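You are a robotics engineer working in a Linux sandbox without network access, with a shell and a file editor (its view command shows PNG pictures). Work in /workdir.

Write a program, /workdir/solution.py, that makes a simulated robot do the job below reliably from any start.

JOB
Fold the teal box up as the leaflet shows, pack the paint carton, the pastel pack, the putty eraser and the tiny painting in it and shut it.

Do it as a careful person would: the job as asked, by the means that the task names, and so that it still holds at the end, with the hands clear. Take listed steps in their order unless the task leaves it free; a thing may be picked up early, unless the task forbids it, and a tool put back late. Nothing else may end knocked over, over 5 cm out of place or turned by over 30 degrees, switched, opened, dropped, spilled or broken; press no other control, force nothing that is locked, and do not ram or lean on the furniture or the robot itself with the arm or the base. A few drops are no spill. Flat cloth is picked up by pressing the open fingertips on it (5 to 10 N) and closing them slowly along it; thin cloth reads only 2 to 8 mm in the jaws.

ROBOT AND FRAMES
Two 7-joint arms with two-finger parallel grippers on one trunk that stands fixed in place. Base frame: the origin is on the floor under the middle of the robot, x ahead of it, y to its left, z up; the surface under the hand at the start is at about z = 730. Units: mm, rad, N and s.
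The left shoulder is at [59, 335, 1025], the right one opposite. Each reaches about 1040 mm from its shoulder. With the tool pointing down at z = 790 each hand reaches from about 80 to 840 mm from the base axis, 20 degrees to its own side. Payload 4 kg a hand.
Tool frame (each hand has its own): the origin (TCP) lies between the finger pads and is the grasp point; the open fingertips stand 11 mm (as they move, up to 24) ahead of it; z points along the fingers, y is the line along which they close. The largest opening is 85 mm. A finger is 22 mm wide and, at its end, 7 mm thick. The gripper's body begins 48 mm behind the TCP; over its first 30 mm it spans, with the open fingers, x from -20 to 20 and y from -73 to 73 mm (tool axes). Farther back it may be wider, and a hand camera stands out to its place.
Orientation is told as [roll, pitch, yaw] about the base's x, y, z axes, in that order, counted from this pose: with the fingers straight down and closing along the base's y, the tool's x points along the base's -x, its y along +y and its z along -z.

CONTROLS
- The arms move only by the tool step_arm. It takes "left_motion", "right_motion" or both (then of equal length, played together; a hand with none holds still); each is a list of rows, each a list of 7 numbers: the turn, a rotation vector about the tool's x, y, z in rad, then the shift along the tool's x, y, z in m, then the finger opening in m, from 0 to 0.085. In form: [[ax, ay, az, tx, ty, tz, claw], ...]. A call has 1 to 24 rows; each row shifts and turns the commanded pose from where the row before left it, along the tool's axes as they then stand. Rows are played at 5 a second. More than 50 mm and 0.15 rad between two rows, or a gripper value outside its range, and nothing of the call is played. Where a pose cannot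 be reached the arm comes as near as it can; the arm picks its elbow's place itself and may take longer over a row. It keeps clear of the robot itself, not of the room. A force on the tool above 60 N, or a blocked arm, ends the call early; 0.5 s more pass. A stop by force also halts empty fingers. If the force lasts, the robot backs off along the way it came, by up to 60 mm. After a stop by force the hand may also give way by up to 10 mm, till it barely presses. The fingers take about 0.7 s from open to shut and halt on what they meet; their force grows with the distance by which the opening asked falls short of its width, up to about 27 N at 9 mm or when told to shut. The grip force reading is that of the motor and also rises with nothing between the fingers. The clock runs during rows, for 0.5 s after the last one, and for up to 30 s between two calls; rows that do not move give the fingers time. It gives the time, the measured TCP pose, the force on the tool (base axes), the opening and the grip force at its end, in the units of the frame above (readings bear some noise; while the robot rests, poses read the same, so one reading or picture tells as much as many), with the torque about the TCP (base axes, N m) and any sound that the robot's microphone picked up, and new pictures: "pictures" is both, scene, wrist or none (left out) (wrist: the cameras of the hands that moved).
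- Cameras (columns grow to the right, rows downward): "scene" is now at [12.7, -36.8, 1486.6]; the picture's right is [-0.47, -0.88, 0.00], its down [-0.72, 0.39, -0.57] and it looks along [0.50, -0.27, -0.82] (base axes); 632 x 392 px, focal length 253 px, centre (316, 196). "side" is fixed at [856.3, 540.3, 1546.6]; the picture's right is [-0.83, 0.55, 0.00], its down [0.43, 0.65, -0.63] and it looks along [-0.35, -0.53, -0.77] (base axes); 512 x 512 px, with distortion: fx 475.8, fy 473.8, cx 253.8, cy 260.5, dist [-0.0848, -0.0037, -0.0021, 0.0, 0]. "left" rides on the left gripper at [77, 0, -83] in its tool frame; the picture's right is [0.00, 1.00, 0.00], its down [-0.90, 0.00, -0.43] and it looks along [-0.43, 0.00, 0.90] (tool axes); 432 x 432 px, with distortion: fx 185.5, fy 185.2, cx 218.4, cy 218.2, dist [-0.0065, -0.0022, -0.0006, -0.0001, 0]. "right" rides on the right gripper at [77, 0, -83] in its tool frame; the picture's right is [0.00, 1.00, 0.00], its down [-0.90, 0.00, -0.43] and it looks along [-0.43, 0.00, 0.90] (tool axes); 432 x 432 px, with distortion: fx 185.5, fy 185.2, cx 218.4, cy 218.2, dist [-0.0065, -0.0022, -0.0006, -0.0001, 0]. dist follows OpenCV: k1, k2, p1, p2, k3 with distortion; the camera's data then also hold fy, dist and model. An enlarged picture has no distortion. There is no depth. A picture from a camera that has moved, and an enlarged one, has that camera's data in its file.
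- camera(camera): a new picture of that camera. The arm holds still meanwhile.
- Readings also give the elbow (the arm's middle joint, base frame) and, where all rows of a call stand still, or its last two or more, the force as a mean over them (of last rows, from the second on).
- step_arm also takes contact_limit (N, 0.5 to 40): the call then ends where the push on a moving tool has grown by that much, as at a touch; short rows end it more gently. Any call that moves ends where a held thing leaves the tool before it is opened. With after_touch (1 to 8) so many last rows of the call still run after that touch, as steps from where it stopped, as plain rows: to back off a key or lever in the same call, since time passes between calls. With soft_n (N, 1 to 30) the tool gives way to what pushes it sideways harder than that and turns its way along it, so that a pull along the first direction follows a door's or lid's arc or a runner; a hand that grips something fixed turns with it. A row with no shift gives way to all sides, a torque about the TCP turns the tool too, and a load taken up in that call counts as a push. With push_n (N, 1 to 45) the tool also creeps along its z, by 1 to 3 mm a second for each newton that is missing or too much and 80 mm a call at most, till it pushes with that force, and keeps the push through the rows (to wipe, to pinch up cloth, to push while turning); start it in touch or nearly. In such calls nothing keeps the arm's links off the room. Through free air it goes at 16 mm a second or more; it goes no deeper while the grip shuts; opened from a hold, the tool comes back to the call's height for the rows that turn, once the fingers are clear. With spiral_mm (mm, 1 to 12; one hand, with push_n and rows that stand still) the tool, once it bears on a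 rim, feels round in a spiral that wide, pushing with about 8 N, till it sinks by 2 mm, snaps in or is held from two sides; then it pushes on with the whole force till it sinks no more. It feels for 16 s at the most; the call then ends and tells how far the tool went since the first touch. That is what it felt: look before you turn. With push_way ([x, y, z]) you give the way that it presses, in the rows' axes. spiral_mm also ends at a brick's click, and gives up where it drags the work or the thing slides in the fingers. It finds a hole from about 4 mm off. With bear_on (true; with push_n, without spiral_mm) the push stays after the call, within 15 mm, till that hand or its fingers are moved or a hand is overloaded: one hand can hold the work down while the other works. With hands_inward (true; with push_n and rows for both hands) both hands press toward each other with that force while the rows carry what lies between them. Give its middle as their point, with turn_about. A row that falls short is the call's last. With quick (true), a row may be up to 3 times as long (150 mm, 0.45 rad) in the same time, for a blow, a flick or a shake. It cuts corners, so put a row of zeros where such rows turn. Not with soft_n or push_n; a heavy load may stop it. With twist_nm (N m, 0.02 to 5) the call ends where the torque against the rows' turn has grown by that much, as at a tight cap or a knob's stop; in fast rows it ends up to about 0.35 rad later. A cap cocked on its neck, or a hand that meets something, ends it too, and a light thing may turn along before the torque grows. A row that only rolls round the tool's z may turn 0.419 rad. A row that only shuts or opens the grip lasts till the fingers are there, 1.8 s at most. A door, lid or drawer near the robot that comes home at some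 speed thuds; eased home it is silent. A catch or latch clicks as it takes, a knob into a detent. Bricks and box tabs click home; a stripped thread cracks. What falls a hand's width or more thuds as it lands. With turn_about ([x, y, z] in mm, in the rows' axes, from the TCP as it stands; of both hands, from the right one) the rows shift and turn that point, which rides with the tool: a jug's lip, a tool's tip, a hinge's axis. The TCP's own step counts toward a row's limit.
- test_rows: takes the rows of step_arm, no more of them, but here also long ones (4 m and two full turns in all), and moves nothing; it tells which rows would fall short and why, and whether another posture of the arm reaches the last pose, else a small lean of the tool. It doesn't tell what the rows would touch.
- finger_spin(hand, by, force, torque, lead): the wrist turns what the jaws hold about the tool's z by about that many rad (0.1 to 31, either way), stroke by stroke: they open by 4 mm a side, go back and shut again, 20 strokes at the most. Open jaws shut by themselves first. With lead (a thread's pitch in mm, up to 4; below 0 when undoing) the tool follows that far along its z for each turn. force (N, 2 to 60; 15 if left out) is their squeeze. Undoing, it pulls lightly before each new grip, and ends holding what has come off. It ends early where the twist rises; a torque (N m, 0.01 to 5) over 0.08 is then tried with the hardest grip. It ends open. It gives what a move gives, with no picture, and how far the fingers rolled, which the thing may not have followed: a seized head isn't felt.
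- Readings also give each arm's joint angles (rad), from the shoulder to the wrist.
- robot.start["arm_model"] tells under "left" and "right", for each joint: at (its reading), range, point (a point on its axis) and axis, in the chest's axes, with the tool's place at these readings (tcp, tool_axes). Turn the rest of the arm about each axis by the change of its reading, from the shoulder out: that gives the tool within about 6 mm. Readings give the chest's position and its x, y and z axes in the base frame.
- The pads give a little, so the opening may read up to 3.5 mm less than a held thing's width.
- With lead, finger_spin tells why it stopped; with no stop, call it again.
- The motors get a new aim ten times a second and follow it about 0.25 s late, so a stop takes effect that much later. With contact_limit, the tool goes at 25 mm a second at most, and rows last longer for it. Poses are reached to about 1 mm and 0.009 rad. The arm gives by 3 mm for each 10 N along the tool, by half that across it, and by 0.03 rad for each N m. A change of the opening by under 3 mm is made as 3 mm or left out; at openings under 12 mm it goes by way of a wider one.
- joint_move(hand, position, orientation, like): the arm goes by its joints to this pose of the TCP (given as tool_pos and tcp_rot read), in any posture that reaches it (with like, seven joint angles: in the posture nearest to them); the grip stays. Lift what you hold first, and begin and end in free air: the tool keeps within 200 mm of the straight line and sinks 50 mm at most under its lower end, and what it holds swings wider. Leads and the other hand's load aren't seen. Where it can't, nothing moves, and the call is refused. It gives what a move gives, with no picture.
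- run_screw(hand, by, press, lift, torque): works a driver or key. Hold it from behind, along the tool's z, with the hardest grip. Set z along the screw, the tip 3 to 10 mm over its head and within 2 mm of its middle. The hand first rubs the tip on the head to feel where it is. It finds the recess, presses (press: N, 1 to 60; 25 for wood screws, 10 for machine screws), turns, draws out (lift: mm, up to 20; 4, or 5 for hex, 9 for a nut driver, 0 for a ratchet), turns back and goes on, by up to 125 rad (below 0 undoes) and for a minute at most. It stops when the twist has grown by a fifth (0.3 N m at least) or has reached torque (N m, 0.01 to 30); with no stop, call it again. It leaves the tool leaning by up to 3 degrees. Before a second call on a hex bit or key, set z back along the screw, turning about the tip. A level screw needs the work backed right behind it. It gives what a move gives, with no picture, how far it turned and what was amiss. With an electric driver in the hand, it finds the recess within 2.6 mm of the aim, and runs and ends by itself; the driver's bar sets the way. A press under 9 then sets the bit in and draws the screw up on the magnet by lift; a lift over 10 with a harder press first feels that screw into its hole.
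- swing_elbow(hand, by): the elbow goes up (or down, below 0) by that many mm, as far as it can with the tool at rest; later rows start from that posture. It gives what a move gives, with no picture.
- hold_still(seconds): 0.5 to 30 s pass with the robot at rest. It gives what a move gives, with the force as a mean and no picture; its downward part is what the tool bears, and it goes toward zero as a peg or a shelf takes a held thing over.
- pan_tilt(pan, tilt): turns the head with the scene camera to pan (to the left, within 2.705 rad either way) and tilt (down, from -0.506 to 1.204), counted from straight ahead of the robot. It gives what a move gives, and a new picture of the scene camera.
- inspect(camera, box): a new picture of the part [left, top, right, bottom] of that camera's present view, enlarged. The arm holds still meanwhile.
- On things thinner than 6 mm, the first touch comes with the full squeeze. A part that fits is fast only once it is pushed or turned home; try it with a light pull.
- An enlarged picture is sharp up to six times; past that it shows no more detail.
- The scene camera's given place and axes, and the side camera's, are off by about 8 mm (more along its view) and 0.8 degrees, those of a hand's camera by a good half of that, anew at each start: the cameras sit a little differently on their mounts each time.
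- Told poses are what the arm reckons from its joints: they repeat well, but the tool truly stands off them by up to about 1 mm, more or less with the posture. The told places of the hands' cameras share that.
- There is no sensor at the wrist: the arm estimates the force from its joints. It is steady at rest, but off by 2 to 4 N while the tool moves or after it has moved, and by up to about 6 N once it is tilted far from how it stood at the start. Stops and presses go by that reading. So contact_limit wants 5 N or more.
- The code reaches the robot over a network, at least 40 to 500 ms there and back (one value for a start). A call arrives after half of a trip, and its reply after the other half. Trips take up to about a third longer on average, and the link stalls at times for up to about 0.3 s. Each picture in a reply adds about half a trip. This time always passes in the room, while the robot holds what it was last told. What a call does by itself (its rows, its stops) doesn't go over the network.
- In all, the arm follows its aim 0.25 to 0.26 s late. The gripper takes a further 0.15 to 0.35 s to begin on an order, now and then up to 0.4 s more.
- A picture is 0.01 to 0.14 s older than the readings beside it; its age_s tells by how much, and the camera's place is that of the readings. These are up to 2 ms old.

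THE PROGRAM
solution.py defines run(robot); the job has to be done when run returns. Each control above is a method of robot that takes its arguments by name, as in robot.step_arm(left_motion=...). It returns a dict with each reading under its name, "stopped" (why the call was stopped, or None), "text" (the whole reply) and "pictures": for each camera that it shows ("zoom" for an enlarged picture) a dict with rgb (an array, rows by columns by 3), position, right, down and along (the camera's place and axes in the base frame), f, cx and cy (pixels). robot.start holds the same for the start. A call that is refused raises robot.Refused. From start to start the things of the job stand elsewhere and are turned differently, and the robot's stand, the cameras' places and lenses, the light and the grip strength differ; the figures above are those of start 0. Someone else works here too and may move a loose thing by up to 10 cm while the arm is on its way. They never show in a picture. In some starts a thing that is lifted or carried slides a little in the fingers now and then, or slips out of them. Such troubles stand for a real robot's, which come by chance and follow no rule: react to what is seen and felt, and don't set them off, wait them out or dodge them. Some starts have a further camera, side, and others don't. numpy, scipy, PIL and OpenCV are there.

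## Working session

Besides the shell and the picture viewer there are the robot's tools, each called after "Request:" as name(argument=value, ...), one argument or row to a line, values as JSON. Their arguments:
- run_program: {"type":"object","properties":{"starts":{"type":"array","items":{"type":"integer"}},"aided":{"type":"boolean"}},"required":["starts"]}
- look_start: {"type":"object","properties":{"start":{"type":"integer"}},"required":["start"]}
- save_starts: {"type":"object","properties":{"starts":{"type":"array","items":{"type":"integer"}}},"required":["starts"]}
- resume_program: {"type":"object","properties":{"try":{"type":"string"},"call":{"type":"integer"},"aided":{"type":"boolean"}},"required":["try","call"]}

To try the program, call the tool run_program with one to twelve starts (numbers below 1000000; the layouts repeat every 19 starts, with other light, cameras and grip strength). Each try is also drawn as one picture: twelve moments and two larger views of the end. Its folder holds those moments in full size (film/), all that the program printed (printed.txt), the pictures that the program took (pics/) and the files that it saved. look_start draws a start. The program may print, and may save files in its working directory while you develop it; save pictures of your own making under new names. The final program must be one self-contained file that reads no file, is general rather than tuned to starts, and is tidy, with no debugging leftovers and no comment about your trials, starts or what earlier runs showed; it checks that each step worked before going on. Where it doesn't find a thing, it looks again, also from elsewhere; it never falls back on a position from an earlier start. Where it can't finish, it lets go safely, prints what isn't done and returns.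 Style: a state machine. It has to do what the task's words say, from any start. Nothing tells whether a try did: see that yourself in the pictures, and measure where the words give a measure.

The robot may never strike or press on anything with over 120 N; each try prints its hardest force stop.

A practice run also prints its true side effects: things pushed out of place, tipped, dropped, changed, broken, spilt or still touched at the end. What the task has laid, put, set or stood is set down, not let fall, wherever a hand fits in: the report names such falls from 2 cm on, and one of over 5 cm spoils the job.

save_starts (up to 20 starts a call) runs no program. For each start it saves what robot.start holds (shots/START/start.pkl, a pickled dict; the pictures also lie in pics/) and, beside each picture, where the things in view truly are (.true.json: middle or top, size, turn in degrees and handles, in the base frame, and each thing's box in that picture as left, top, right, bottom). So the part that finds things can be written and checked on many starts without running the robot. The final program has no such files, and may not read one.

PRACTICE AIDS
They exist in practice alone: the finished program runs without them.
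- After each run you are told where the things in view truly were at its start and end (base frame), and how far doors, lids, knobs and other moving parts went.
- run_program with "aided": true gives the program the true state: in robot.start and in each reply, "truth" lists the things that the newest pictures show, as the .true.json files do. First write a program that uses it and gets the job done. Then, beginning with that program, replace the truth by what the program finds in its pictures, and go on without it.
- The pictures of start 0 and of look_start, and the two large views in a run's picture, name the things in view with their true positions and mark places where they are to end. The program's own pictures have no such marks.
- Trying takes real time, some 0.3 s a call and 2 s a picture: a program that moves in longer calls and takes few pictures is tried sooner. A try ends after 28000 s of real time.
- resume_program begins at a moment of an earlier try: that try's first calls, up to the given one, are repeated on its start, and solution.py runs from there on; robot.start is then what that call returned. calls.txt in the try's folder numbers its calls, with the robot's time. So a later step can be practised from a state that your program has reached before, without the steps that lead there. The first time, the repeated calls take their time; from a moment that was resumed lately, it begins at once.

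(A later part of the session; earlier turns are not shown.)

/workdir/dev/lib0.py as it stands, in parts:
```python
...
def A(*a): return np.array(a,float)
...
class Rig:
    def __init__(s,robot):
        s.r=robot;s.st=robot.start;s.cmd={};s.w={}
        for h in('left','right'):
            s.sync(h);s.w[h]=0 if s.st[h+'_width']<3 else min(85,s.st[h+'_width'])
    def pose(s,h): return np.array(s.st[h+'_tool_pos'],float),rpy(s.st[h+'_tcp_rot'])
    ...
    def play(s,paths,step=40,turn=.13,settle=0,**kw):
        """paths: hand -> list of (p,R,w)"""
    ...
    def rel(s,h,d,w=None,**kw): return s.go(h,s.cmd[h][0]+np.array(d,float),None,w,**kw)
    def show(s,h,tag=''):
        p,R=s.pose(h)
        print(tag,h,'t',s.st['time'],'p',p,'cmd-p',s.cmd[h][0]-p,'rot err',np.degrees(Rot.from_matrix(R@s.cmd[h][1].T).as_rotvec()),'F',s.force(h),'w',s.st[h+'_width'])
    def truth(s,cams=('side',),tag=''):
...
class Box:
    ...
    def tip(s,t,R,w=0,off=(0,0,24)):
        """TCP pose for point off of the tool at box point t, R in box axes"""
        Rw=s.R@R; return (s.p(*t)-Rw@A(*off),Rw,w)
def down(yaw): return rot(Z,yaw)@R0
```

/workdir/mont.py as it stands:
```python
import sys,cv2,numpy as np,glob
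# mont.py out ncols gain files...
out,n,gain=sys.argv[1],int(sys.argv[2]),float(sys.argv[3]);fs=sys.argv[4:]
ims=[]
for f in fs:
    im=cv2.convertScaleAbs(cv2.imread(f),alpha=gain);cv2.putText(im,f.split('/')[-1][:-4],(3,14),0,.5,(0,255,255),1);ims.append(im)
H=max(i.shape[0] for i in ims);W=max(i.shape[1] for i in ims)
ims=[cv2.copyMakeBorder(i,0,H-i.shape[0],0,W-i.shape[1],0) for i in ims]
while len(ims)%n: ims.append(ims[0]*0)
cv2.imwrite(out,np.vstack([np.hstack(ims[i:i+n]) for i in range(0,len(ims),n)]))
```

Request:
run_program(
  starts=[0],
  aided=true,
)

```text
start 0: the program ran to its end; ended at 87 s after 41 calls; force stops 0; side effects: set box is still touched; picture: runs/007_start0/film.png
truly, at the start (base frame, mm): teal box middle [501.0, 105.0, 731.0], turned -13.0 degrees; paint carton middle [368.0, -324.0, 740.0], turned 117.0 degrees; teal box inside top [501.0, 107.0, 733.0], turned -13.0 degrees; pastel pack middle [537.0, -263.0, 739.0], turned 101.0 degrees; putty eraser middle [642.0, -262.0, 738.0], turned -108.0 degrees; tiny painting middle [593.0, -140.0, 738.0], turned -158.0 degrees; teal box back wall middle [524.0, 208.0, 731.0], turned to -0.0 degrees (shut 90.0, open 0.0); teal box right back ear middle [646.0, 181.0, 731.0], turned to 0.0 degrees (shut 90.0, open 0.0); teal box left back ear middle [401.0, 235.0, 731.0], turned to 0.0 degrees (shut 90.0, open 0.0); teal box lid middle [546.0, 307.0, 731.0], turned to 0.0 degrees (shut 90.0, open 0.0); teal box right side middle [624.0, 78.0, 731.0], turned to 0.0 degrees (shut 90.0, open 0.0); teal box left side middle [378.0, 132.0, 731.0], turned to 0.0 degrees (shut 90.0, open 0.0); teal box front wall middle [478.0, 2.0, 731.0], turned to -0.0 degrees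 (shut 90.0, open 0.0); teal box right lid wing middle [659.0, 285.0, 731.0], turned to 0.0 degrees (shut 90.0, open 0.0); teal box left lid wing middle [434.0, 335.0, 731.0], turned to 0.0 degrees (shut 90.0, open 0.0); teal box wall top middle [472.0, -25.0, 731.0], turned to -0.0 degrees (shut 90.0, open 0.0)
truly, at the end (base frame, mm): teal box middle [504.0, 105.0, 731.0], turned -12.0 degrees; paint carton middle [368.0, -324.0, 740.0], turned 117.0 degrees; teal box inside top [504.0, 107.0, 733.0], turned -12.0 degrees; pastel pack middle [537.0, -263.0, 739.0], turned 101.0 degrees; putty eraser middle [642.0, -262.0, 738.0], turned -108.0 degrees; tiny painting middle [593.0, -140.0, 738.0], turned -158.0 degrees; teal box left side middle [381.0, 132.0, 732.0], turned to 0.0 degrees (shut 90.0, open 0.0); teal box right side middle [627.0, 78.0, 732.0], turned to 0.0 degrees (shut 90.0, open 0.0); teal box front wall middle [482.0, 2.0, 731.0], turned to 0.0 degrees (shut 90.0, open 0.0); teal box right front ear middle [604.0, -27.0, 732.0], turned to -0.0 degrees (shut 90.0, open 0.0); teal box wall top middle [476.0, -25.0, 731.0], turned to -0.0 degrees (shut 90.0, open 0.0); teal box left back ear middle [404.0, 234.0, 732.0], turned to -0.0 degrees (shut 90.0, open 0.0); teal box inner wall middle [470.0, -52.0, 731.0], turned to 0.0 degrees (shut 90.0, open 0.0); teal box left front ear middle [359.0, 27.0, 732.0], turned to -0.0 degrees (shut 90.0, open 0.0); teal box back wall middle [527.0, 208.0, 731.0], turned to 0.0 degrees (shut 90.0, open 0.0); teal box right back ear middle [649.0, 181.0, 732.0], turned to 0.0 degrees (shut 90.0, open 0.0)
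truly, parts that move: teal box back wall turns from 90 (shut) to 0 (open) degrees: -0 at the start, -0 to -0 on the way, 0 at the end; teal box right back ear turns from 90 (shut) to 0 (open) degrees: 0 at the start, 0 to 0 on the way, 0 at the end; teal box left back ear turns from 90 (shut) to 0 (open) degrees: 0 at the start, 0 to 0 on the way, -0 at the end; teal box lid turns from 90 (shut) to 0 (open) degrees: 0 at the start, 0 to 0 on the way, 0 at the end; teal box right side turns from 90 (shut) to 0 (open) degrees: 0 at the start, 0 to 0 on the way, 0 at the end; teal box left side turns from 90 (shut) to 0 (open) degrees: 0 at the start, 0 to 0 on the way, 0 at the end; teal box front wall turns from 90 (shut) to 0 (open) degrees: -0 at the start, -0 to -0 on the way, 0 at the end; teal box right lid wing turns from 90 (shut) to 0 (open) degrees: 0 at the start, 0 to 0 on the way, 0 at the end
 w 0.0
z0 -0.20000000000004547
 left t 11.6 p [341.3 140.6 753.8] cmd-p [-0.4  0.2  0. ] rot err [0.  0.1 0.3] F [ 0.4 -0.6  1. ] w 0.0
 left t 13.0 p [343.3 139.6 754. ] cmd-p [-0.4  0.7 -0.2] rot err [0.  0.1 0.2] F [ 0.8 -0.1  1.1] w 0.0
 left t 14.3 p [344.7 140.3 753.8] cmd-p [-0.8 -0.2  0. ] rot err [0.  0.1 0.3] F [ 0.7 -0.2  1.1] w 0.0
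 left t 15.7 p [345.2 139.8 754. ] cmd-p [-0.3  0.1 -0.2] rot err [0.  0.1 0.2] F [0.2 0.3 1.5] w 0.0
 left t 17.1 p [346.6 139.  754.1] cmd-p [-0.8  0.7 -0.3] rot err [0.  0.1 0.3] F [0.3 0.3 0.8] w 0.0
 left t 18.6 p [347.5 139.5 756.6] cmd-p [-1.3  0.1 -0.5] rot err [0.  0.1 0.3] F [ 0.2  0.6 -0.1] w 0.0
3 t 18.6 box [504.0, 105.0, 731.0] -12.0 0 {}
 left t 20.6 p [347.6 139.6 757.9] cmd-p [-1.2 -0.1  0.5] rot err [0.  0.1 0.3] F [ 1.3  0.5 -0.5] w 0.0
6 t 20.6 box [504.0, 105.0, 731.0] -12.0 0 {}
 left t 22.5 p [348.3 139.2 760.9] cmd-p [-1.3  0.2  0.5] rot err [0.  0.1 0.3] F [1.5 0.4 0.2] w 0.0
10 t 22.5 box [504.0, 105.0, 731.0] -12.0 0 {}
 left t 24.4 p [348.7 138.6 765. ] cmd-p [-0.7  0.6  0.2] rot err [0.  0.1 0.3] F [2.  0.2 0. ] w 0.0
15 t 24.4 box [504.0, 105.0, 731.0] -12.0 0 {}
 left t 26.4 p [350.4 139.  768.1] cmd-p [-1.1 -0.1  0.7] rot err [0.  0.1 0.3] F [ 0.9 -0.3  0.7] w 0.0
20 t 26.4 box [504.0, 105.0, 731.0] -12.0 0 {}
 left t 28.8 p [354.2 137.8 775.7] cmd-p [-1.4  0.3  0.1] rot err [0.  0.1 0.3] F [0.7 0.3 0.9] w 0.0
30 t 28.8 box [504.0, 105.0, 731.0] -12.0 0 {}
 left t 31.0 p [358.4 136.8 781.7] cmd-p [-0.9  0.3  0.4] rot err [0.  0.1 0.3] F [ 0.7 -0.3  0.1] w 0.0
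40 t 31.0 box [504.0, 105.0, 731.0] -12.0 0 {}
 left t 33.4 p [364.  135.7 787.3] cmd-p [-0.9  0.1  0.2] rot err [0.  0.1 0.3] F [ 0.1 -0.3  1. ] w 0.0
50 t 33.4 box [504.0, 105.0, 731.0] -12.0 0 {}
 left t 35.7 p [370.5 134.2 791.9] cmd-p [-1.   0.2  0. ] rot err [0.  0.1 0.3] F [-0.8 -0.3  0.9] w 0.0
60 t 35.7 box [504.0, 105.0, 731.0] -12.0 0 {}
 left t 38.0 p [382.9 131.6 790.3] cmd-p [ 0.  -0.2 -0.3] rot err [0.  0.1 0.3] F [-1.4  0.1  1.3] w 0.0
-110 t 38.0 box [504.0, 105.0, 731.0] -12.0 0 {}
 left t 39.9 p [390.2 130.2 789.8] cmd-p [-0.5 -0.3  0.2] rot err [0.  0.1 0.3] F [-1.2 -0.6  1.6] w 0.0
-103 t 39.9 box [504.0, 105.0, 731.0] -12.0 0 {}
 left t 42.9 p [324.8 144.1 789.7] cmd-p [-0.4  0.4  0.3] rot err [0.  0.1 0.2] F [ 0.6 -1.4  0.9] w 0.0
 t 42.9 box [504.0, 105.0, 731.0] -12.0 0 {}
 t 53.9 box [504.0, 105.0, 731.0] -12.0 0 {}
 t 65.0 box [504.0, 105.0, 731.0] -12.0 0 {}
 t 76.2 box [504.0, 105.0, 731.0] -12.0 0 {}
```

```bash
cd /workdir; head -16 runs/007_start0/printed.txt
```

```text
 right t 7.1 p [550.5  53.3 756.5] cmd-p [ 0.3 -0.4 -6.5] rot err [ 0.  -0.1  0.1] F [-3.2 -2.3 11.1] w 0.0
  STOP stopped in row 1 (left hand): the force on the tool changed by as much as was asked; the commanded pose now lies on the row's line, as far along as the tool got
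 left t 10.3 p [334.9 142.  753.8] cmd-p [0. 0. 0.] rot err [0. 0. 0.] F [-0.2 -0.4  2.8] w 0.0
z0 -0.20000000000004547
 left t 11.6 p [341.3 140.6 753.8] cmd-p [-0.4  0.2  0. ] rot err [0.  0.1 0.3] F [ 0.4 -0.6  1. ] w 0.0
 left t 13.0 p [343.3 139.6 754. ] cmd-p [-0.4  0.7 -0.2] rot err [0.  0.1 0.2] F [ 0.8 -0.1  1.1] w 0.0
 left t 14.3 p [344.7 140.3 753.8] cmd-p [-0.8 -0.2  0. ] rot err [0.  0.1 0.3] F [ 0.7 -0.2  1.1] w 0.0
 left t 15.7 p [345.2 139.8 754. ] cmd-p [-0.3  0.1 -0.2] rot err [0.  0.1 0.2] F [0.2 0.3 1.5] w 0.0
 left t 17.1 p [346.6 139.  754.1] cmd-p [-0.8  0.7 -0.3] rot err [0.  0.1 0.3] F [0.3 0.3 0.8] w 0.0
 left t 18.6 p [347.5 139.5 756.6] cmd-p [-1.3  0.1 -0.5] rot err [0.  0.1 0.3] F [ 0.2  0.6 -0.1] w 0.0
3 t 18.6 box [504.0, 105.0, 731.0] -12.0 0 {}
 left t 20.6 p [347.6 139.6 757.9] cmd-p [-1.2 -0.1  0.5] rot err [0.  0.1 0.3] F [ 1.3  0.5 -0.5] w 0.0
6 t 20.6 box [504.0, 105.0, 731.0] -12.0 0 {}
 left t 22.5 p [348.3 139.2 760.9] cmd-p [-1.3  0.2  0.5] rot err [0.  0.1 0.3] F [1.5 0.4 0.2] w 0.0
10 t 22.5 box [504.0, 105.0, 731.0] -12.0 0 {}
 left t 24.4 p [348.7 138.6 765. ] cmd-p [-0.7  0.6  0.2] rot err [0.  0.1 0.3] F [2.  0.2 0. ] w 0.0
```

```bash
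cd /workdir; cat >> dev/lib0.py <<'E'
def project(c,P):
    d=np.asarray(P,float)-np.array(c['position'])
    x=d@np.array(c['right']);y=d@np.array(c['down']);z=d@np.array(c['along'])
    x=x/z;y=y/z
    if 'dist' in c:
        k1,k2,p1,p2,k3=c['dist'];r2=x*x+y*y;g=1+k1*r2+k2*r2*r2+k3*r2**3
        x,y=x*g+2*p1*x*y+p2*(r2+2*x*x),y*g+p1*(r2+2*y*y)+2*p2*x*y
    return np.stack([x*c['f']+c['cx'],y*c.get('fy',c['f'])+c['cy']],-1)
def zoom(g,cam,P,half,tag=''):
    if cam in('left','right'):
        p,R=g.pose(cam);c=dict(position=p+R@A(77,0,-83),right=R@Y,down=R@A(-.903,0,-.43),along=R@A(-.43,0,.903),f=185.5,cx=218,cy=218)
        W=H=432
    else:
        c=g.cams[cam];H,W=c['rgb'].shape[:2]
    q=project(c,P);hw=half*W/H
    q=np.clip(q,[hw,half],[W-hw,H-half])
    r=g.r.inspect(camera=cam,box=[int(q[0]-hw),int(q[1]-half),int(q[0]+hw),int(q[1]+half)])
    th={x['name']:x for x in r.get('truth',[])}
    print(tag,'t',g.st['time'],'box',[th['teal box'][k] for k in('centre','yaw','tilt')] if 'teal box' in th else '',{n[9:]:x['now'] for n,x in th.items() if 'now' in x and abs(x['now'])>.5})
    return th
E
sed -i 's/s.r=robot;s.st=robot.start;/s.r=robot;s.st=robot.start;s.cams=dict(robot.start.get("pictures") or {});/' dev/lib0.py
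cat > dev/e2.py <<'E'
def run(robot):
    g=Rig(robot);B=Box((501,105),-12.6)
    H,P='right','left'
    o=(0,0,11)
    g.play({H:[B.tip((60,-150,100),down(180),85,o)],P:[B.tip((-170,20,100),down(0))]})
    g.play({H:[B.tip((40,0,20),down(180),85,o)]})
    g.play({H:[B.tip((40,0,-5),down(180),85,o)]},step=10,settle=2);g.show(H)
    off=(-11,0,24)
    g.play({P:[B.tip((-158,0,10),down(0),0,off)]},settle=2)
    g.rel(P,[0,0,-14],contact_limit=5);g.show(P)
    z0=g.pose(P)[0][2]-24-730;print('z0',z0)
    g.play({P:[B.tip((-153,0,z0),down(0),0,off)]},settle=2);g.show(P)
    zoom(g,P,B.p(-150,0),36)
    for u in (-151,-149,-147,-146,-145):
        g.play({P:[B.tip((u,0,z0),down(0),0,off)]},settle=2);g.show(P);g.show(H)
        zoom(g,P,B.p(-150,0),36)
    for a in (2,4,6,10,15,20):
        r=43.3-a*.03
        g.play({P:[B.tip((-101.5-r*np.cos(np.radians(a)),0,z0+44*np.sin(np.radians(a))),down(0),0,off)]},step=2,settle=2);g.show(P)
        zoom(g,P,B.p(-150,0),36)
E
cat dev/lib0.py dev/e2.py > solution.py
```

```text
(no output)
```

Request:
run_program(
  starts=[0],
  aided=true,
)

```text
start 0: the program ran to its end; ended at 34 s after 29 calls; force stops 0; side effects: set box is still touched; picture: runs/008_start0/film.png
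truly, at the start (base frame, mm): teal box middle [501.0, 105.0, 731.0], turned -13.0 degrees; paint carton middle [368.0, -324.0, 740.0], turned 117.0 degrees; teal box inside top [501.0, 107.0, 733.0], turned -13.0 degrees; pastel pack middle [537.0, -263.0, 739.0], turned 101.0 degrees; putty eraser middle [642.0, -262.0, 738.0], turned -108.0 degrees; tiny painting middle [593.0, -140.0, 738.0], turned -158.0 degrees; teal box back wall middle [524.0, 208.0, 731.0], turned to -0.0 degrees (shut 90.0, open 0.0); teal box right back ear middle [646.0, 181.0, 731.0], turned to 0.0 degrees (shut 90.0, open 0.0); teal box left back ear middle [401.0, 235.0, 731.0], turned to 0.0 degrees (shut 90.0, open 0.0); teal box lid middle [546.0, 307.0, 731.0], turned to 0.0 degrees (shut 90.0, open 0.0); teal box right side middle [624.0, 78.0, 731.0], turned to 0.0 degrees (shut 90.0, open 0.0); teal box left side middle [378.0, 132.0, 731.0], turned to 0.0 degrees (shut 90.0, open 0.0); teal box front wall middle [478.0, 2.0, 731.0], turned to -0.0 degrees (shut 90.0, open 0.0); teal box right lid wing middle [659.0, 285.0, 731.0], turned to 0.0 degrees (shut 90.0, open 0.0); teal box left lid wing middle [434.0, 335.0, 731.0], turned to 0.0 degrees (shut 90.0, open 0.0); teal box wall top middle [472.0, -25.0, 731.0], turned to -0.0 degrees (shut 90.0, open 0.0)
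truly, at the end (base frame, mm): teal box middle [506.0, 104.0, 731.0], turned -12.0 degrees; paint carton middle [368.0, -324.0, 740.0], turned 117.0 degrees; teal box inside top [507.0, 106.0, 733.0], turned -12.0 degrees; pastel pack middle [537.0, -263.0, 739.0], turned 101.0 degrees; putty eraser middle [642.0, -262.0, 738.0], turned -108.0 degrees; tiny painting middle [593.0, -140.0, 738.0], turned -158.0 degrees; teal box left side middle [383.0, 131.0, 732.0], turned to 0.0 degrees (shut 90.0, open 0.0); teal box right side middle [629.0, 78.0, 732.0], turned to 0.0 degrees (shut 90.0, open 0.0); teal box front wall middle [484.0, 1.0, 732.0], turned to 0.0 degrees (shut 90.0, open 0.0); teal box back wall middle [529.0, 208.0, 731.0], turned to 0.0 degrees (shut 90.0, open 0.0); teal box left back ear middle [406.0, 234.0, 732.0], turned to 0.0 degrees (shut 90.0, open 0.0); teal box left front ear middle [361.0, 26.0, 732.0], turned to 0.0 degrees (shut 90.0, open 0.0); teal box wall top middle [478.0, -26.0, 732.0], turned to -0.0 degrees (shut 90.0, open 0.0); teal box right back ear middle [651.0, 180.0, 732.0], turned to 0.0 degrees (shut 90.0, open 0.0); teal box right front ear middle [606.0, -27.0, 732.0], turned to 0.0 degrees (shut 90.0, open 0.0); teal box inner wall middle [472.0, -52.0, 732.0], turned to -0.0 degrees (shut 90.0, open 0.0)
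truly, parts that move: teal box back wall turns from 90 (shut) to 0 (open) degrees: -0 at the start, -0 to -0 on the way, 0 at the end; teal box right back ear turns from 90 (shut) to 0 (open) degrees: 0 at the start, 0 to 0 on the way, 0 at the end; teal box left back ear turns from 90 (shut) to 0 (open) degrees: 0 at the start, 0 to 0 on the way, 0 at the end; teal box lid turns from 90 (shut) to 0 (open) degrees: 0 at the start, 0 to 0 on the way, 0 at the end; teal box right side turns from 90 (shut) to 0 (open) degrees: 0 at the start, 0 to 0 on the way, 0 at the end; teal box left side turns from 90 (shut) to 0 (open) degrees: 0 at the start, 0 to 0 on the way, 0 at the end; teal box front wall turns from 90 (shut) to 0 (open) degrees: -0 at the start, -0 to -0 on the way, 0 at the end; teal box right lid wing turns from 90 (shut) to 0 (open) degrees: 0 at the start, 0 to 0 on the way, 0 at the end
3.0 p [335.5 141.8 753.9] cmd-p [0. 0. 0.] rot err [0. 0. 0.] F [1.4 0.4 2.6] w 0.0
z0 -0.10000000000002274
 left t 14.3 p [340.8 140.1 753.8] cmd-p [0.1 0.7 0.1] rot err [ 0.1 -0.   0.2] F [0.4 0.6 0.6] w 0.0
 t 14.3 box [[501.0, 105.0, 731.0], -13.0, 0] {}
 left t 16.0 p [342.9 140.2 754.1] cmd-p [ 0.   0.1 -0.2] rot err [ 0.1 -0.1  0.2] F [0.5 0.1 0.4] w 0.0
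 right t 16.0 p [540.8  96.5 743.6] cmd-p [-0.8 -0.2 -7.6] rot err [0.  0.1 0.1] F [-0.1  0.8  1.6] w 85.2
 t 16.0 box [[501.0, 105.0, 731.0], -13.0, 0] {}
 left t 17.7 p [345.2 139.9 754.1] cmd-p [-0.3  0.  -0.2] rot err [ 0.1 -0.   0.1] F [0.  0.3 0.6] w 0.0
 right t 17.7 p [540.9  96.6 743.6] cmd-p [-0.9 -0.3 -7.6] rot err [0.  0.1 0.1] F [0.4 1.5 1.5] w 85.2
 t 17.7 box [[502.0, 105.0, 731.0], -13.0, 0] {}
 left t 19.4 p [346.8 139.1 754. ] cmd-p [ 0.   0.4 -0.1] rot err [ 0.1 -0.1  0.2] F [-0.4  0.2  0.5] w 0.0
 right t 19.4 p [540.8  96.4 743.6] cmd-p [-0.8 -0.1 -7.6] rot err [0.  0.1 0.1] F [0.4 1.  1.8] w 85.2
 t 19.4 box [[504.0, 105.0, 731.0], -12.0, 0] {}
 left t 21.2 p [347.5 138.8 754.2] cmd-p [ 0.3  0.4 -0.3] rot err [ 0.1 -0.   0.2] F [-0.7  0.2  0.8] w 0.0
 right t 21.2 p [540.8  96.6 743.6] cmd-p [-0.8 -0.3 -7.6] rot err [0.  0.1 0.1] F [0.1 1.3 1.8] w 85.2
 t 21.2 box [[504.0, 105.0, 731.0], -12.0, 0] {}
 left t 22.9 p [349.2 138.9 754. ] cmd-p [-0.4  0.1 -0.1] rot err [ 0.1 -0.1  0.2] F [ 0.3 -0.4  0.8] w 0.0
 right t 22.9 p [540.9  96.5 743.6] cmd-p [-0.9 -0.2 -7.6] rot err [0.  0.1 0.1] F [0.1 1.3 2. ] w 85.2
 t 22.9 box [[506.0, 105.0, 731.0], -12.0, 0] {}
 left t 24.5 p [349.1 139.1 755.2] cmd-p [-0.1 -0.1  0.2] rot err [ 0.1 -0.1  0.2] F [ 0.8 -0.4  0.5] w 0.0
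 t 24.5 box [[506.0, 105.0, 731.0], -12.0, 0] {}
 left t 26.4 p [349.4 138.6 756.6] cmd-p [-0.2  0.3  0.4] rot err [ 0.1 -0.   0.2] F [-0.3 -0.7  0.9] w 0.0
 t 26.4 box [[506.0, 104.0, 731.0], -12.0, 0] {}
 left t 28.1 p [349.4 138.8 757.5] cmd-p [-0.   0.1  1. ] rot err [ 0.1 -0.1  0.2] F [ 1.  -0.5  0.6] w 0.0
 t 28.1 box [[506.0, 104.0, 731.0], -12.0, 0] {}
 left t 30.0 p [350.1 138.4 761.3] cmd-p [-0.2  0.4  0.2] rot err [ 0.1 -0.1  0.2] F [ 1.  -0.7  0.8] w 0.0
 t 30.0 box [[506.0, 104.0, 731.0], -12.0, 0] {}
 left t 31.9 p [351.  138.8 764.7] cmd-p [-0.2 -0.2  0.6] rot err [ 0.1 -0.1  0.2] F [ 1.9 -0.4  1.6] w 0.0
 t 31.9 box [[506.0, 104.0, 731.0], -12.0, 0] {}
 left t 33.9 p [352.3 138.  768.5] cmd-p [-0.2  0.3  0.4] rot err [ 0.1 -0.1  0.2] F [1.2 0.2 1.5] w 0.0
 t 33.9 box [[506.0, 104.0, 731.0], -12.0, 0] {}
```

```bash
cd /workdir; head -12 runs/008_start0/printed.txt; python3 mont.py pics/m.png 4 1.8 runs/008_start0/pics/*zoom.png
```

```text
 right t 9.7 p [540.7  96.4 743.3] cmd-p [-0.7 -0.1 -7.3] rot err [0.  0.  0.1] F [-2.7 -2.1 11.7] w 85.5
  STOP stopped in row 1 (left hand): the force on the tool changed by as much as was asked; the commanded pose now lies on the row's line, as far along as the tool got
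 left t 13.0 p [335.5 141.8 753.9] cmd-p [0. 0. 0.] rot err [0. 0. 0.] F [1.4 0.4 2.6] w 0.0
z0 -0.10000000000002274
 left t 14.3 p [340.8 140.1 753.8] cmd-p [0.1 0.7 0.1] rot err [ 0.1 -0.   0.2] F [0.4 0.6 0.6] w 0.0
 t 14.3 box [[501.0, 105.0, 731.0], -13.0, 0] {}
 left t 16.0 p [342.9 140.2 754.1] cmd-p [ 0.   0.1 -0.2] rot err [ 0.1 -0.1  0.2] F [0.5 0.1 0.4] w 0.0
 right t 16.0 p [540.8  96.5 743.6] cmd-p [-0.8 -0.2 -7.6] rot err [0.  0.1 0.1] F [-0.1  0.8  1.6] w 85.2
 t 16.0 box [[501.0, 105.0, 731.0], -13.0, 0] {}
 left t 17.7 p [345.2 139.9 754.1] cmd-p [-0.3  0.  -0.2] rot err [ 0.1 -0.   0.1] F [0.  0.3 0.6] w 0.0
 right t 17.7 p [540.9  96.6 743.6] cmd-p [-0.9 -0.3 -7.6] rot err [0.  0.1 0.1] F [0.4 1.5 1.5] w 85.2
 t 17.7 box [[502.0, 105.0, 731.0], -13.0, 0] {}
```

View /workdir/pics/m.png

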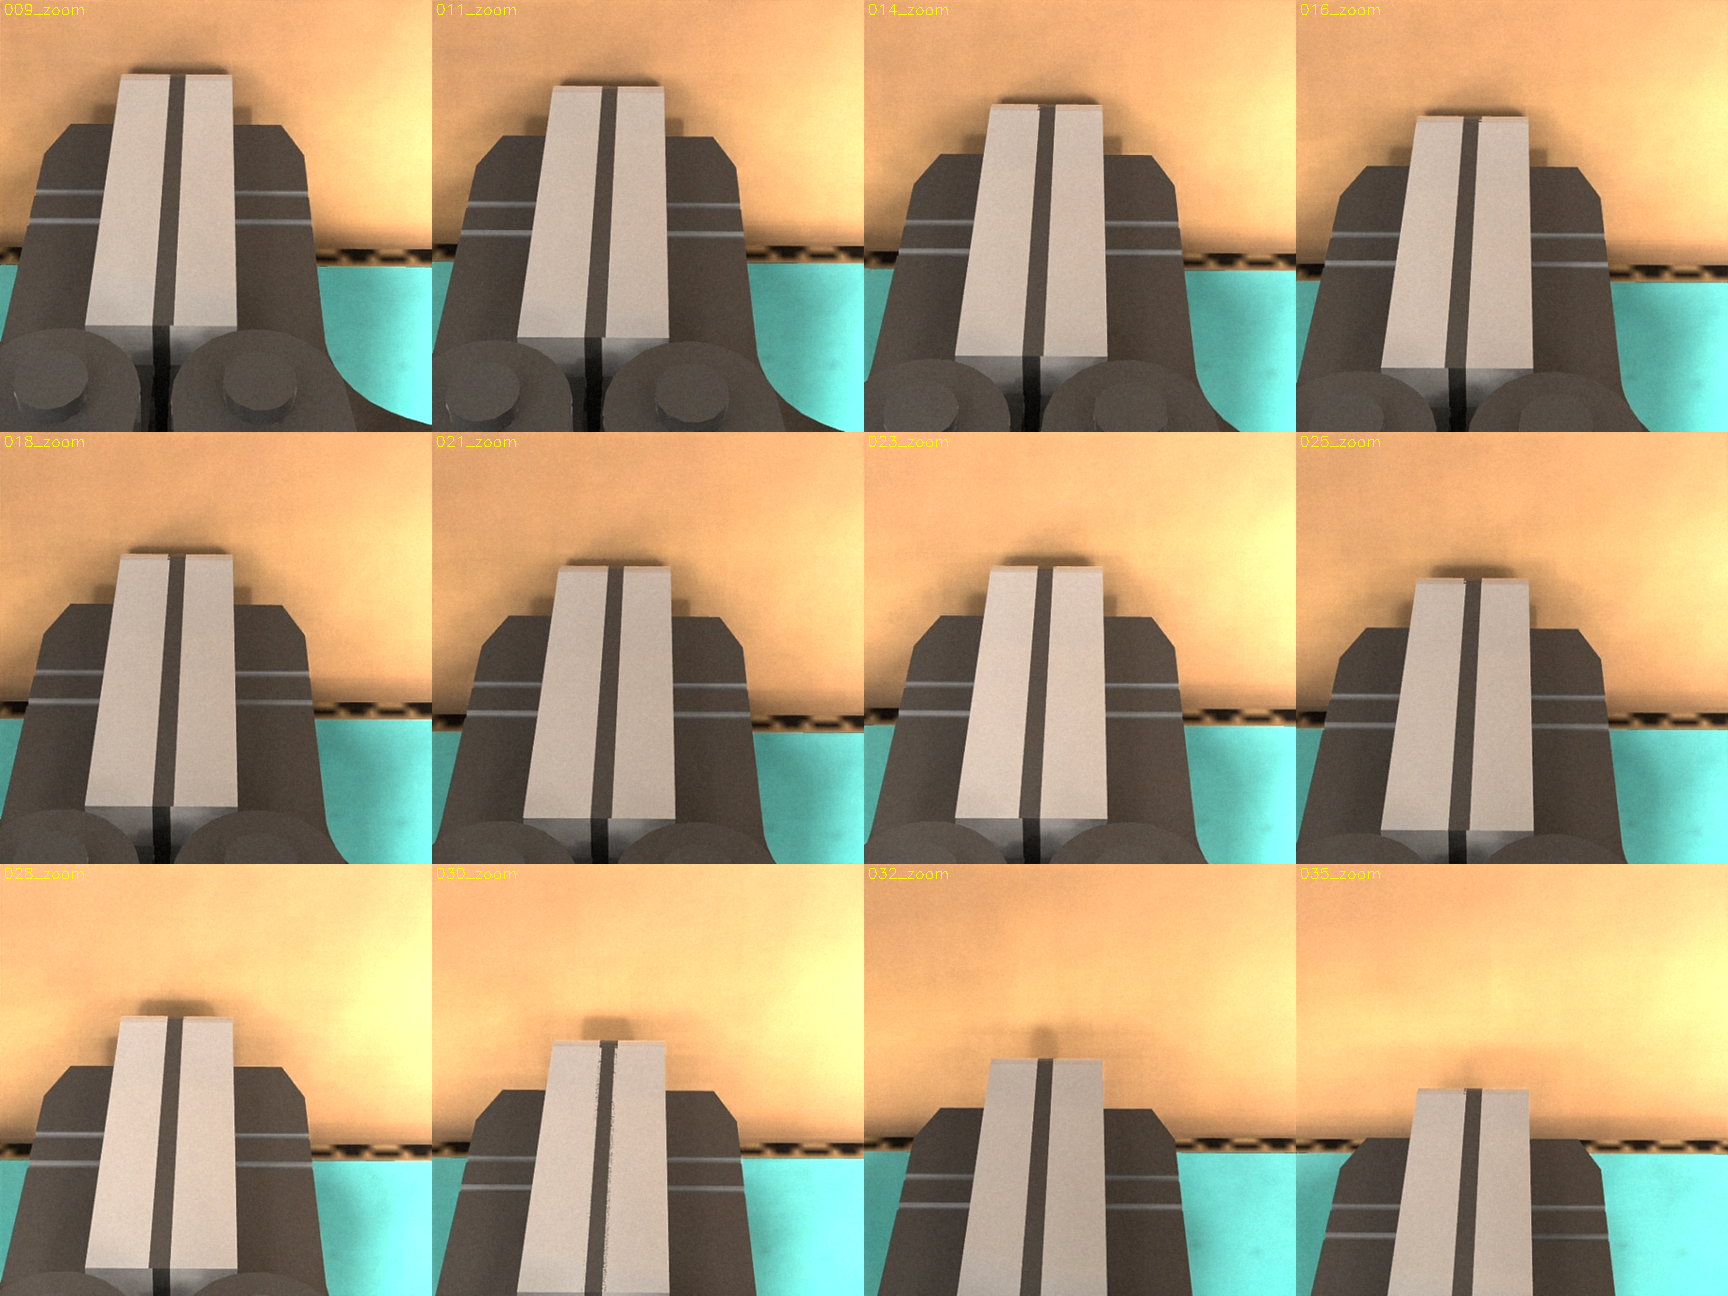

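```bash
cd /workdir; cat > dev/e2.py <<'E'
def run(robot):
    g=Rig(robot);B=Box((501,105),-12.6)
    H,P='right','left'
    o=(0,0,11)
    g.play({H:[B.tip((60,-150,100),down(180),85,o)],P:[B.tip((-170,20,100),down(0))]})
    g.play({H:[B.tip((40,0,20),down(180),85,o)]})
    g.play({H:[B.tip((40,0,4),down(180),85,o)]},step=10,settle=2);g.show(H)
    g.rel(H,[0,0,0],settle=3,push_n=20,bear_on=True);g.show(H)
    off=(-11,0,24)
    g.play({P:[B.tip((-158,0,10),down(0),0,off)]},settle=2)
    g.rel(P,[0,0,-14],contact_limit=5);g.show(P);g.show(H)
    z0=g.pose(P)[0][2]-24-730;print('z0',z0)
    g.play({P:[B.tip((-153,0,z0),down(0),0,off)]},settle=2);g.show(P)
    for u in (-150,-149,-148):
        g.play({P:[B.tip((u,0,z0),down(0),0,off)]},settle=2);g.show(P);g.show(H)
    for a in (2,4,6,10,15,20,30,45,60):
        r=46.3-a*.02
        g.play({P:[B.tip((-101.5-r*np.cos(np.radians(a)),0,z0+44*np.sin(np.radians(a))),down(0),0,off)]},step=2,settle=2);g.show(P)
        zoom(g,P,B.p(-150,0),100)
    for u,z in ((-110,36),(-103,36)):
        g.play({P:[B.tip((u,0,z),down(0),0,off)]},step=4,settle=2);g.show(P)
        g.truth(tag=str(u))
    g.play({P:[B.tip((-170,0,36),down(0),0,off)]},step=10,settle=2);g.show(P)
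    for i in range(3):
        g.truth();g.st=robot.hold_still(seconds=10)
E
cat dev/lib0.py dev/e2.py > solution.py
```

```text
(no output)
```

Request:
run_program(
  starts=[0],
  aided=true,
)

```text
start 0: the program ran to its end; ended at 78 s after 39 calls; force stops 0; side effects: set box is still touched; picture: runs/009_start0/film.png
truly, at the start (base frame, mm): teal box middle [501.0, 105.0, 731.0], turned -13.0 degrees; paint carton middle [368.0, -324.0, 740.0], turned 117.0 degrees; teal box inside top [501.0, 107.0, 733.0], turned -13.0 degrees; pastel pack middle [537.0, -263.0, 739.0], turned 101.0 degrees; putty eraser middle [642.0, -262.0, 738.0], turned -108.0 degrees; tiny painting middle [593.0, -140.0, 738.0], turned -158.0 degrees; teal box back wall middle [524.0, 208.0, 731.0], turned to -0.0 degrees (shut 90.0, open 0.0); teal box right back ear middle [646.0, 181.0, 731.0], turned to 0.0 degrees (shut 90.0, open 0.0); teal box left back ear middle [401.0, 235.0, 731.0], turned to 0.0 degrees (shut 90.0, open 0.0); teal box lid middle [546.0, 307.0, 731.0], turned to 0.0 degrees (shut 90.0, open 0.0); teal box right side middle [624.0, 78.0, 731.0], turned to 0.0 degrees (shut 90.0, open 0.0); teal box left side middle [378.0, 132.0, 731.0], turned to 0.0 degrees (shut 90.0, open 0.0); teal box front wall middle [478.0, 2.0, 731.0], turned to -0.0 degrees (shut 90.0, open 0.0); teal box right lid wing middle [659.0, 285.0, 731.0], turned to 0.0 degrees (shut 90.0, open 0.0); teal box left lid wing middle [434.0, 335.0, 731.0], turned to 0.0 degrees (shut 90.0, open 0.0); teal box wall top middle [472.0, -25.0, 731.0], turned to -0.0 degrees (shut 90.0, open 0.0)
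truly, at the end (base frame, mm): teal box middle [503.0, 106.0, 731.0], turned -13.0 degrees; paint carton middle [368.0, -324.0, 740.0], turned 117.0 degrees; teal box inside top [503.0, 108.0, 733.0], turned -13.0 degrees; pastel pack middle [537.0, -263.0, 739.0], turned 101.0 degrees; putty eraser middle [642.0, -262.0, 738.0], turned -108.0 degrees; tiny painting middle [593.0, -140.0, 738.0], turned -158.0 degrees; teal box left side middle [380.0, 134.0, 732.0], turned to 0.9 degrees (shut 90.0, open 0.0); teal box right side middle [626.0, 79.0, 731.0], turned to 0.0 degrees (shut 90.0, open 0.0); teal box back wall middle [526.0, 210.0, 731.0], turned to 0.0 degrees (shut 90.0, open 0.0); teal box front wall middle [480.0, 3.0, 731.0], turned to 0.0 degrees (shut 90.0, open 0.0); teal box left back ear middle [403.0, 236.0, 732.0], turned to 0.0 degrees (shut 90.0, open 0.0); teal box left front ear middle [357.0, 29.0, 732.0], turned to 0.0 degrees (shut 90.0, open 0.0); teal box right back ear middle [648.0, 182.0, 732.0], turned to 0.0 degrees (shut 90.0, open 0.0); teal box right front ear middle [602.0, -26.0, 732.0], turned to 0.0 degrees (shut 90.0, open 0.0); teal box wall top middle [474.0, -24.0, 732.0], turned to -0.0 degrees (shut 90.0, open 0.0); teal box inner wall middle [468.0, -50.0, 732.0], turned to -0.0 degrees (shut 90.0, open 0.0)
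truly, parts that move: teal box back wall turns from 90 (shut) to 0 (open) degrees: -0 at the start, -0 to -0 on the way, 0 at the end; teal box right back ear turns from 90 (shut) to 0 (open) degrees: 0 at the start, 0 to 0 on the way, 0 at the end; teal box left back ear turns from 90 (shut) to 0 (open) degrees: 0 at the start, 0 to 0 on the way, 0 at the end; teal box lid turns from 90 (shut) to 0 (open) degrees: 0 at the start, 0 to 0 on the way, 0 at the end; teal box right side turns from 90 (shut) to 0 (open) degrees: 0 at the start, 0 to 0 on the way, 0 at the end; teal box left side turns from 90 (shut) to 0 (open) degrees: 0 at the start, 0 to 3.5 on the way, 0.9 at the end; teal box front wall turns from 90 (shut) to 0 (open) degrees: -0 at the start, -0 to -0 on the way, 0 at the end; teal box right lid wing turns from 90 (shut) to 0 (open) degrees: 0 at the start, 0 to 0 on the way, 0 at the end
right t 17.5 p [540.2  97.4 743.3] cmd-p [-0.2 -0.3  0.1] rot err [-0.  -0.1  0. ] F [-4.5 -2.4 20. ] w 85.5
 left t 18.9 p [345.7 140.7 753.9] cmd-p [ 0.1 -1.   0. ] rot err [-0.4  0.1  0.1] F [-3.   1.8  2.7] w 0.0
 right t 18.9 p [540.9  98.  743.1] cmd-p [-0.9 -0.9  0.3] rot err [-0.  -0.1  0. ] F [-4.1 -1.6 18.7] w 85.5
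 left t 20.2 p [345.6 140.6 754.6] cmd-p [ 0.5 -1.   0.8] rot err [-0.3  0.2  0.1] F [-2.8  2.5  1. ] w 0.0
 t 20.2 box [[502.0, 106.0, 731.0], -13.0, 0] {'left side': 0.7}
 left t 21.9 p [346.  140.5 756. ] cmd-p [ 0.2 -0.9  1. ] rot err [-0.3  0.2  0.1] F [-2.7  2.4  0.4] w 0.0
 t 21.9 box [[502.0, 106.0, 731.0], -13.0, 0] {'left side': 2.3}
 left t 23.7 p [345.8 140.2 757.2] cmd-p [ 0.6 -0.6  1.3] rot err [-0.3  0.2  0.1] F [-2.4  2.2 -0.4] w 0.0
 t 23.7 box [[502.0, 106.0, 731.0], -13.0, 0] {'left side': 3.5}
 left t 25.6 p [347.8 139.9 760.9] cmd-p [-0.9 -0.5  0.6] rot err [-0.4 -0.1  0.1] F [0.9 0.8 1.6] w 0.0
 t 25.6 box [[503.0, 106.0, 731.0], -13.0, 0] {'left side': 0.9}
 left t 27.5 p [349.  139.4 765. ] cmd-p [-1.2 -0.2  0.3] rot err [-0.4 -0.1  0.1] F [1.2 0.7 0.7] w 0.0
 t 27.5 box [[503.0, 106.0, 731.0], -13.0, 0] {'left side': 0.9}
 left t 29.4 p [349.7 139.2 768.7] cmd-p [-0.6 -0.2  0.2] rot err [-0.4 -0.1  0.1] F [1.3 0.3 1.2] w 0.0
 t 29.4 box [[503.0, 106.0, 731.0], -13.0, 0] {'left side': 0.9}
 left t 31.7 p [353.8 138.8 775.8] cmd-p [-1.2 -0.6  0.1] rot err [-0.4 -0.1  0.1] F [1.4 0.5 1.8] w 0.0
 t 31.7 box [[503.0, 106.0, 731.0], -13.0, 0] {'left side': 0.9}
 left t 34.4 p [360.7 136.5 784.5] cmd-p [-0.8  0.   0.5] rot err [-0.4 -0.1  0.1] F [0.  0.9 1.1] w 0.0
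 t 34.4 box [[503.0, 106.0, 731.0], -13.0, 0] {'left side': 0.9}
 left t 37.2 p [369.9 135.  791.4] cmd-p [-0.7 -0.5  0.6] rot err [-0.4 -0.   0.1] F [0.2 0.3 1.4] w 0.0
 t 37.2 box [[503.0, 106.0, 731.0], -13.0, 0] {'left side': 0.9}
 left t 39.5 p [383.1 131.7 790.1] cmd-p [-0.2 -0.3 -0.1] rot err [-0.4 -0.1  0.1] F [-0.7  1.5  1.3] w 0.0
-110 t 39.5 box [503.0, 106.0, 731.0] -13.0 0 {'left side': 0.9}
 left t 41.5 p [389.9 130.1 789.9] cmd-p [-0.2 -0.2  0.1] rot err [-0.4 -0.1  0.1] F [-0.7  0.9  1.8] w 0.0
-103 t 41.5 box [503.0, 106.0, 731.0] -13.0 0 {'left side': 0.9}
 left t 44.4 p [325.4 145.  789.8] cmd-p [-1.  -0.5  0.2] rot err [-0.4 -0.1  0.1] F [0.1 0.3 0.7] w 0.0
 t 44.4 box [503.0, 106.0, 731.0] -13.0 0 {'left side': 0.9}
 t 55.5 box [503.0, 106.0, 731.0] -13.0 0 {'left side': 0.9}
 t 66.6 box [503.0, 106.0, 731.0] -13.0 0 {'left side': 0.9}
```

```bash
cd /workdir; head -18 runs/009_start0/printed.txt; python3 mont.py pics/m.png 5 1.8 runs/009_start0/pics/*zoom.png
```

```text
 right t 8.5 p [539.3  96.3 745.3] cmd-p [ 0.7 -0.  -0.3] rot err [0. 0. 0.] F [0.5 1.  2.5] w 85.2
 right t 10.1 p [540.   97.1 743.4] cmd-p [0. 0. 0.] rot err [0. 0. 0.] F [-4.5 -2.2 18.7] w 85.5
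  STOP stopped in row 1 (left hand): the force on the tool changed by as much as was asked; the commanded pose now lies on the row's line, as far along as the tool got
 left t 13.5 p [334.8 141.1 753.9] cmd-p [0. 0. 0.] rot err [0. 0. 0.] F [0.4 0.6 2.3] w 0.0
 right t 13.5 p [540.1  97.3 743.3] cmd-p [-0.1 -0.2  0.1] rot err [0. 0. 0.] F [-4.7 -2.5 20.2] w 85.5
z0 -0.10000000000002274
 left t 14.8 p [341.8 141.1 753.9] cmd-p [-0.9 -0.3  0. ] rot err [-0.4 -0.   0.1] F [0.6 0.4 2.4] w 0.0
 left t 16.1 p [344.6 140.5 754.1] cmd-p [-0.7 -0.4 -0.2] rot err [-0.4 -0.1  0.1] F [0.5 0.3 2.5] w 0.0
 right t 16.1 p [540.2  97.4 743.3] cmd-p [-0.2 -0.3  0.1] rot err [-0.  -0.1  0. ] F [-4.6 -2.3 20.1] w 85.5
 left t 17.5 p [345.1 140.6 753.9] cmd-p [-0.2 -0.7  0. ] rot err [-0.3 -0.   0.1] F [-0.9  1.5  2.7] w 0.0
 right t 17.5 p [540.2  97.4 743.3] cmd-p [-0.2 -0.3  0.1] rot err [-0.  -0.1  0. ] F [-4.5 -2.4 20. ] w 85.5
 left t 18.9 p [345.7 140.7 753.9] cmd-p [ 0.1 -1.   0. ] rot err [-0.4  0.1  0.1] F [-3.   1.8  2.7] w 0.0
 right t 18.9 p [540.9  98.  743.1] cmd-p [-0.9 -0.9  0.3] rot err [-0.  -0.1  0. ] F [-4.1 -1.6 18.7] w 85.5
 left t 20.2 p [345.6 140.6 754.6] cmd-p [ 0.5 -1.   0.8] rot err [-0.3  0.2  0.1] F [-2.8  2.5  1. ] w 0.0
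 t 20.2 box [[502.0, 106.0, 731.0], -13.0, 0] {'left side': 0.7}
 left t 21.9 p [346.  140.5 756. ] cmd-p [ 0.2 -0.9  1. ] rot err [-0.3  0.2  0.1] F [-2.7  2.4  0.4] w 0.0
 t 21.9 box [[502.0, 106.0, 731.0], -13.0, 0] {'left side': 2.3}
 left t 23.7 p [345.8 140.2 757.2] cmd-p [ 0.6 -0.6  1.3] rot err [-0.3  0.2  0.1] F [-2.4  2.2 -0.4] w 0.0
```

```bash
cd /workdir; cat > dev/e2.py <<'E'
def run(robot):
    g=Rig(robot);B=Box((501,105),-12.6)
    H,P='right','left'
    o=(0,0,11)
    g.play({H:[B.tip((60,-150,100),down(180),85,o)],P:[B.tip((-170,20,100),down(0))]})
    g.play({H:[B.tip((40,0,20),down(180),85,o)]})
    g.play({H:[B.tip((40,0,4),down(180),85,o)]},step=10,settle=2);g.show(H)
    g.rel(H,[0,0,0],settle=3,push_n=35,bear_on=True);g.show(H)
    off=(-11,0,24)
    g.play({P:[B.tip((-158,0,10),down(0),0,off)]},settle=2)
    g.rel(P,[0,0,-14],contact_limit=5);g.show(P);g.show(H)
    z0=g.pose(P)[0][2]-24-730;print('z0',z0)
    g.play({P:[B.tip((-153,0,z0),down(0),0,off)]},settle=2);g.show(P)
    for u in (-149,-147,-146):
        g.play({P:[B.tip((u,0,z0),down(0),0,off)]},settle=2);g.show(P);g.show(H)
    def arc(a):
        r=44.5-a*.02
        return B.tip((-101.5-r*np.cos(np.radians(a)),0,z0+44*np.sin(np.radians(a))),down(0),0,off)
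    for a0,a1 in ((0,10),(10,20),(20,30),(30,45),(45,60)):
        g.play({P:[arc(a) for a in np.linspace(a0,a1,4)[1:]]},step=5,settle=2);g.show(P)
        zoom(g,P,B.p(-150,0),100)
    for u,z in ((-110,36),(-103,36)):
        g.play({P:[B.tip((u,0,z),down(0),0,off)]},step=4,settle=2);g.show(P)
        g.truth(tag=str(u))
    g.play({P:[B.tip((-170,0,36),down(0),0,off)]},step=10,settle=2);g.show(P)
    for i in range(3):
        g.truth();g.st=robot.hold_still(seconds=10)
E
cat dev/lib0.py dev/e2.py > solution.py
```

```text
(no output)
```

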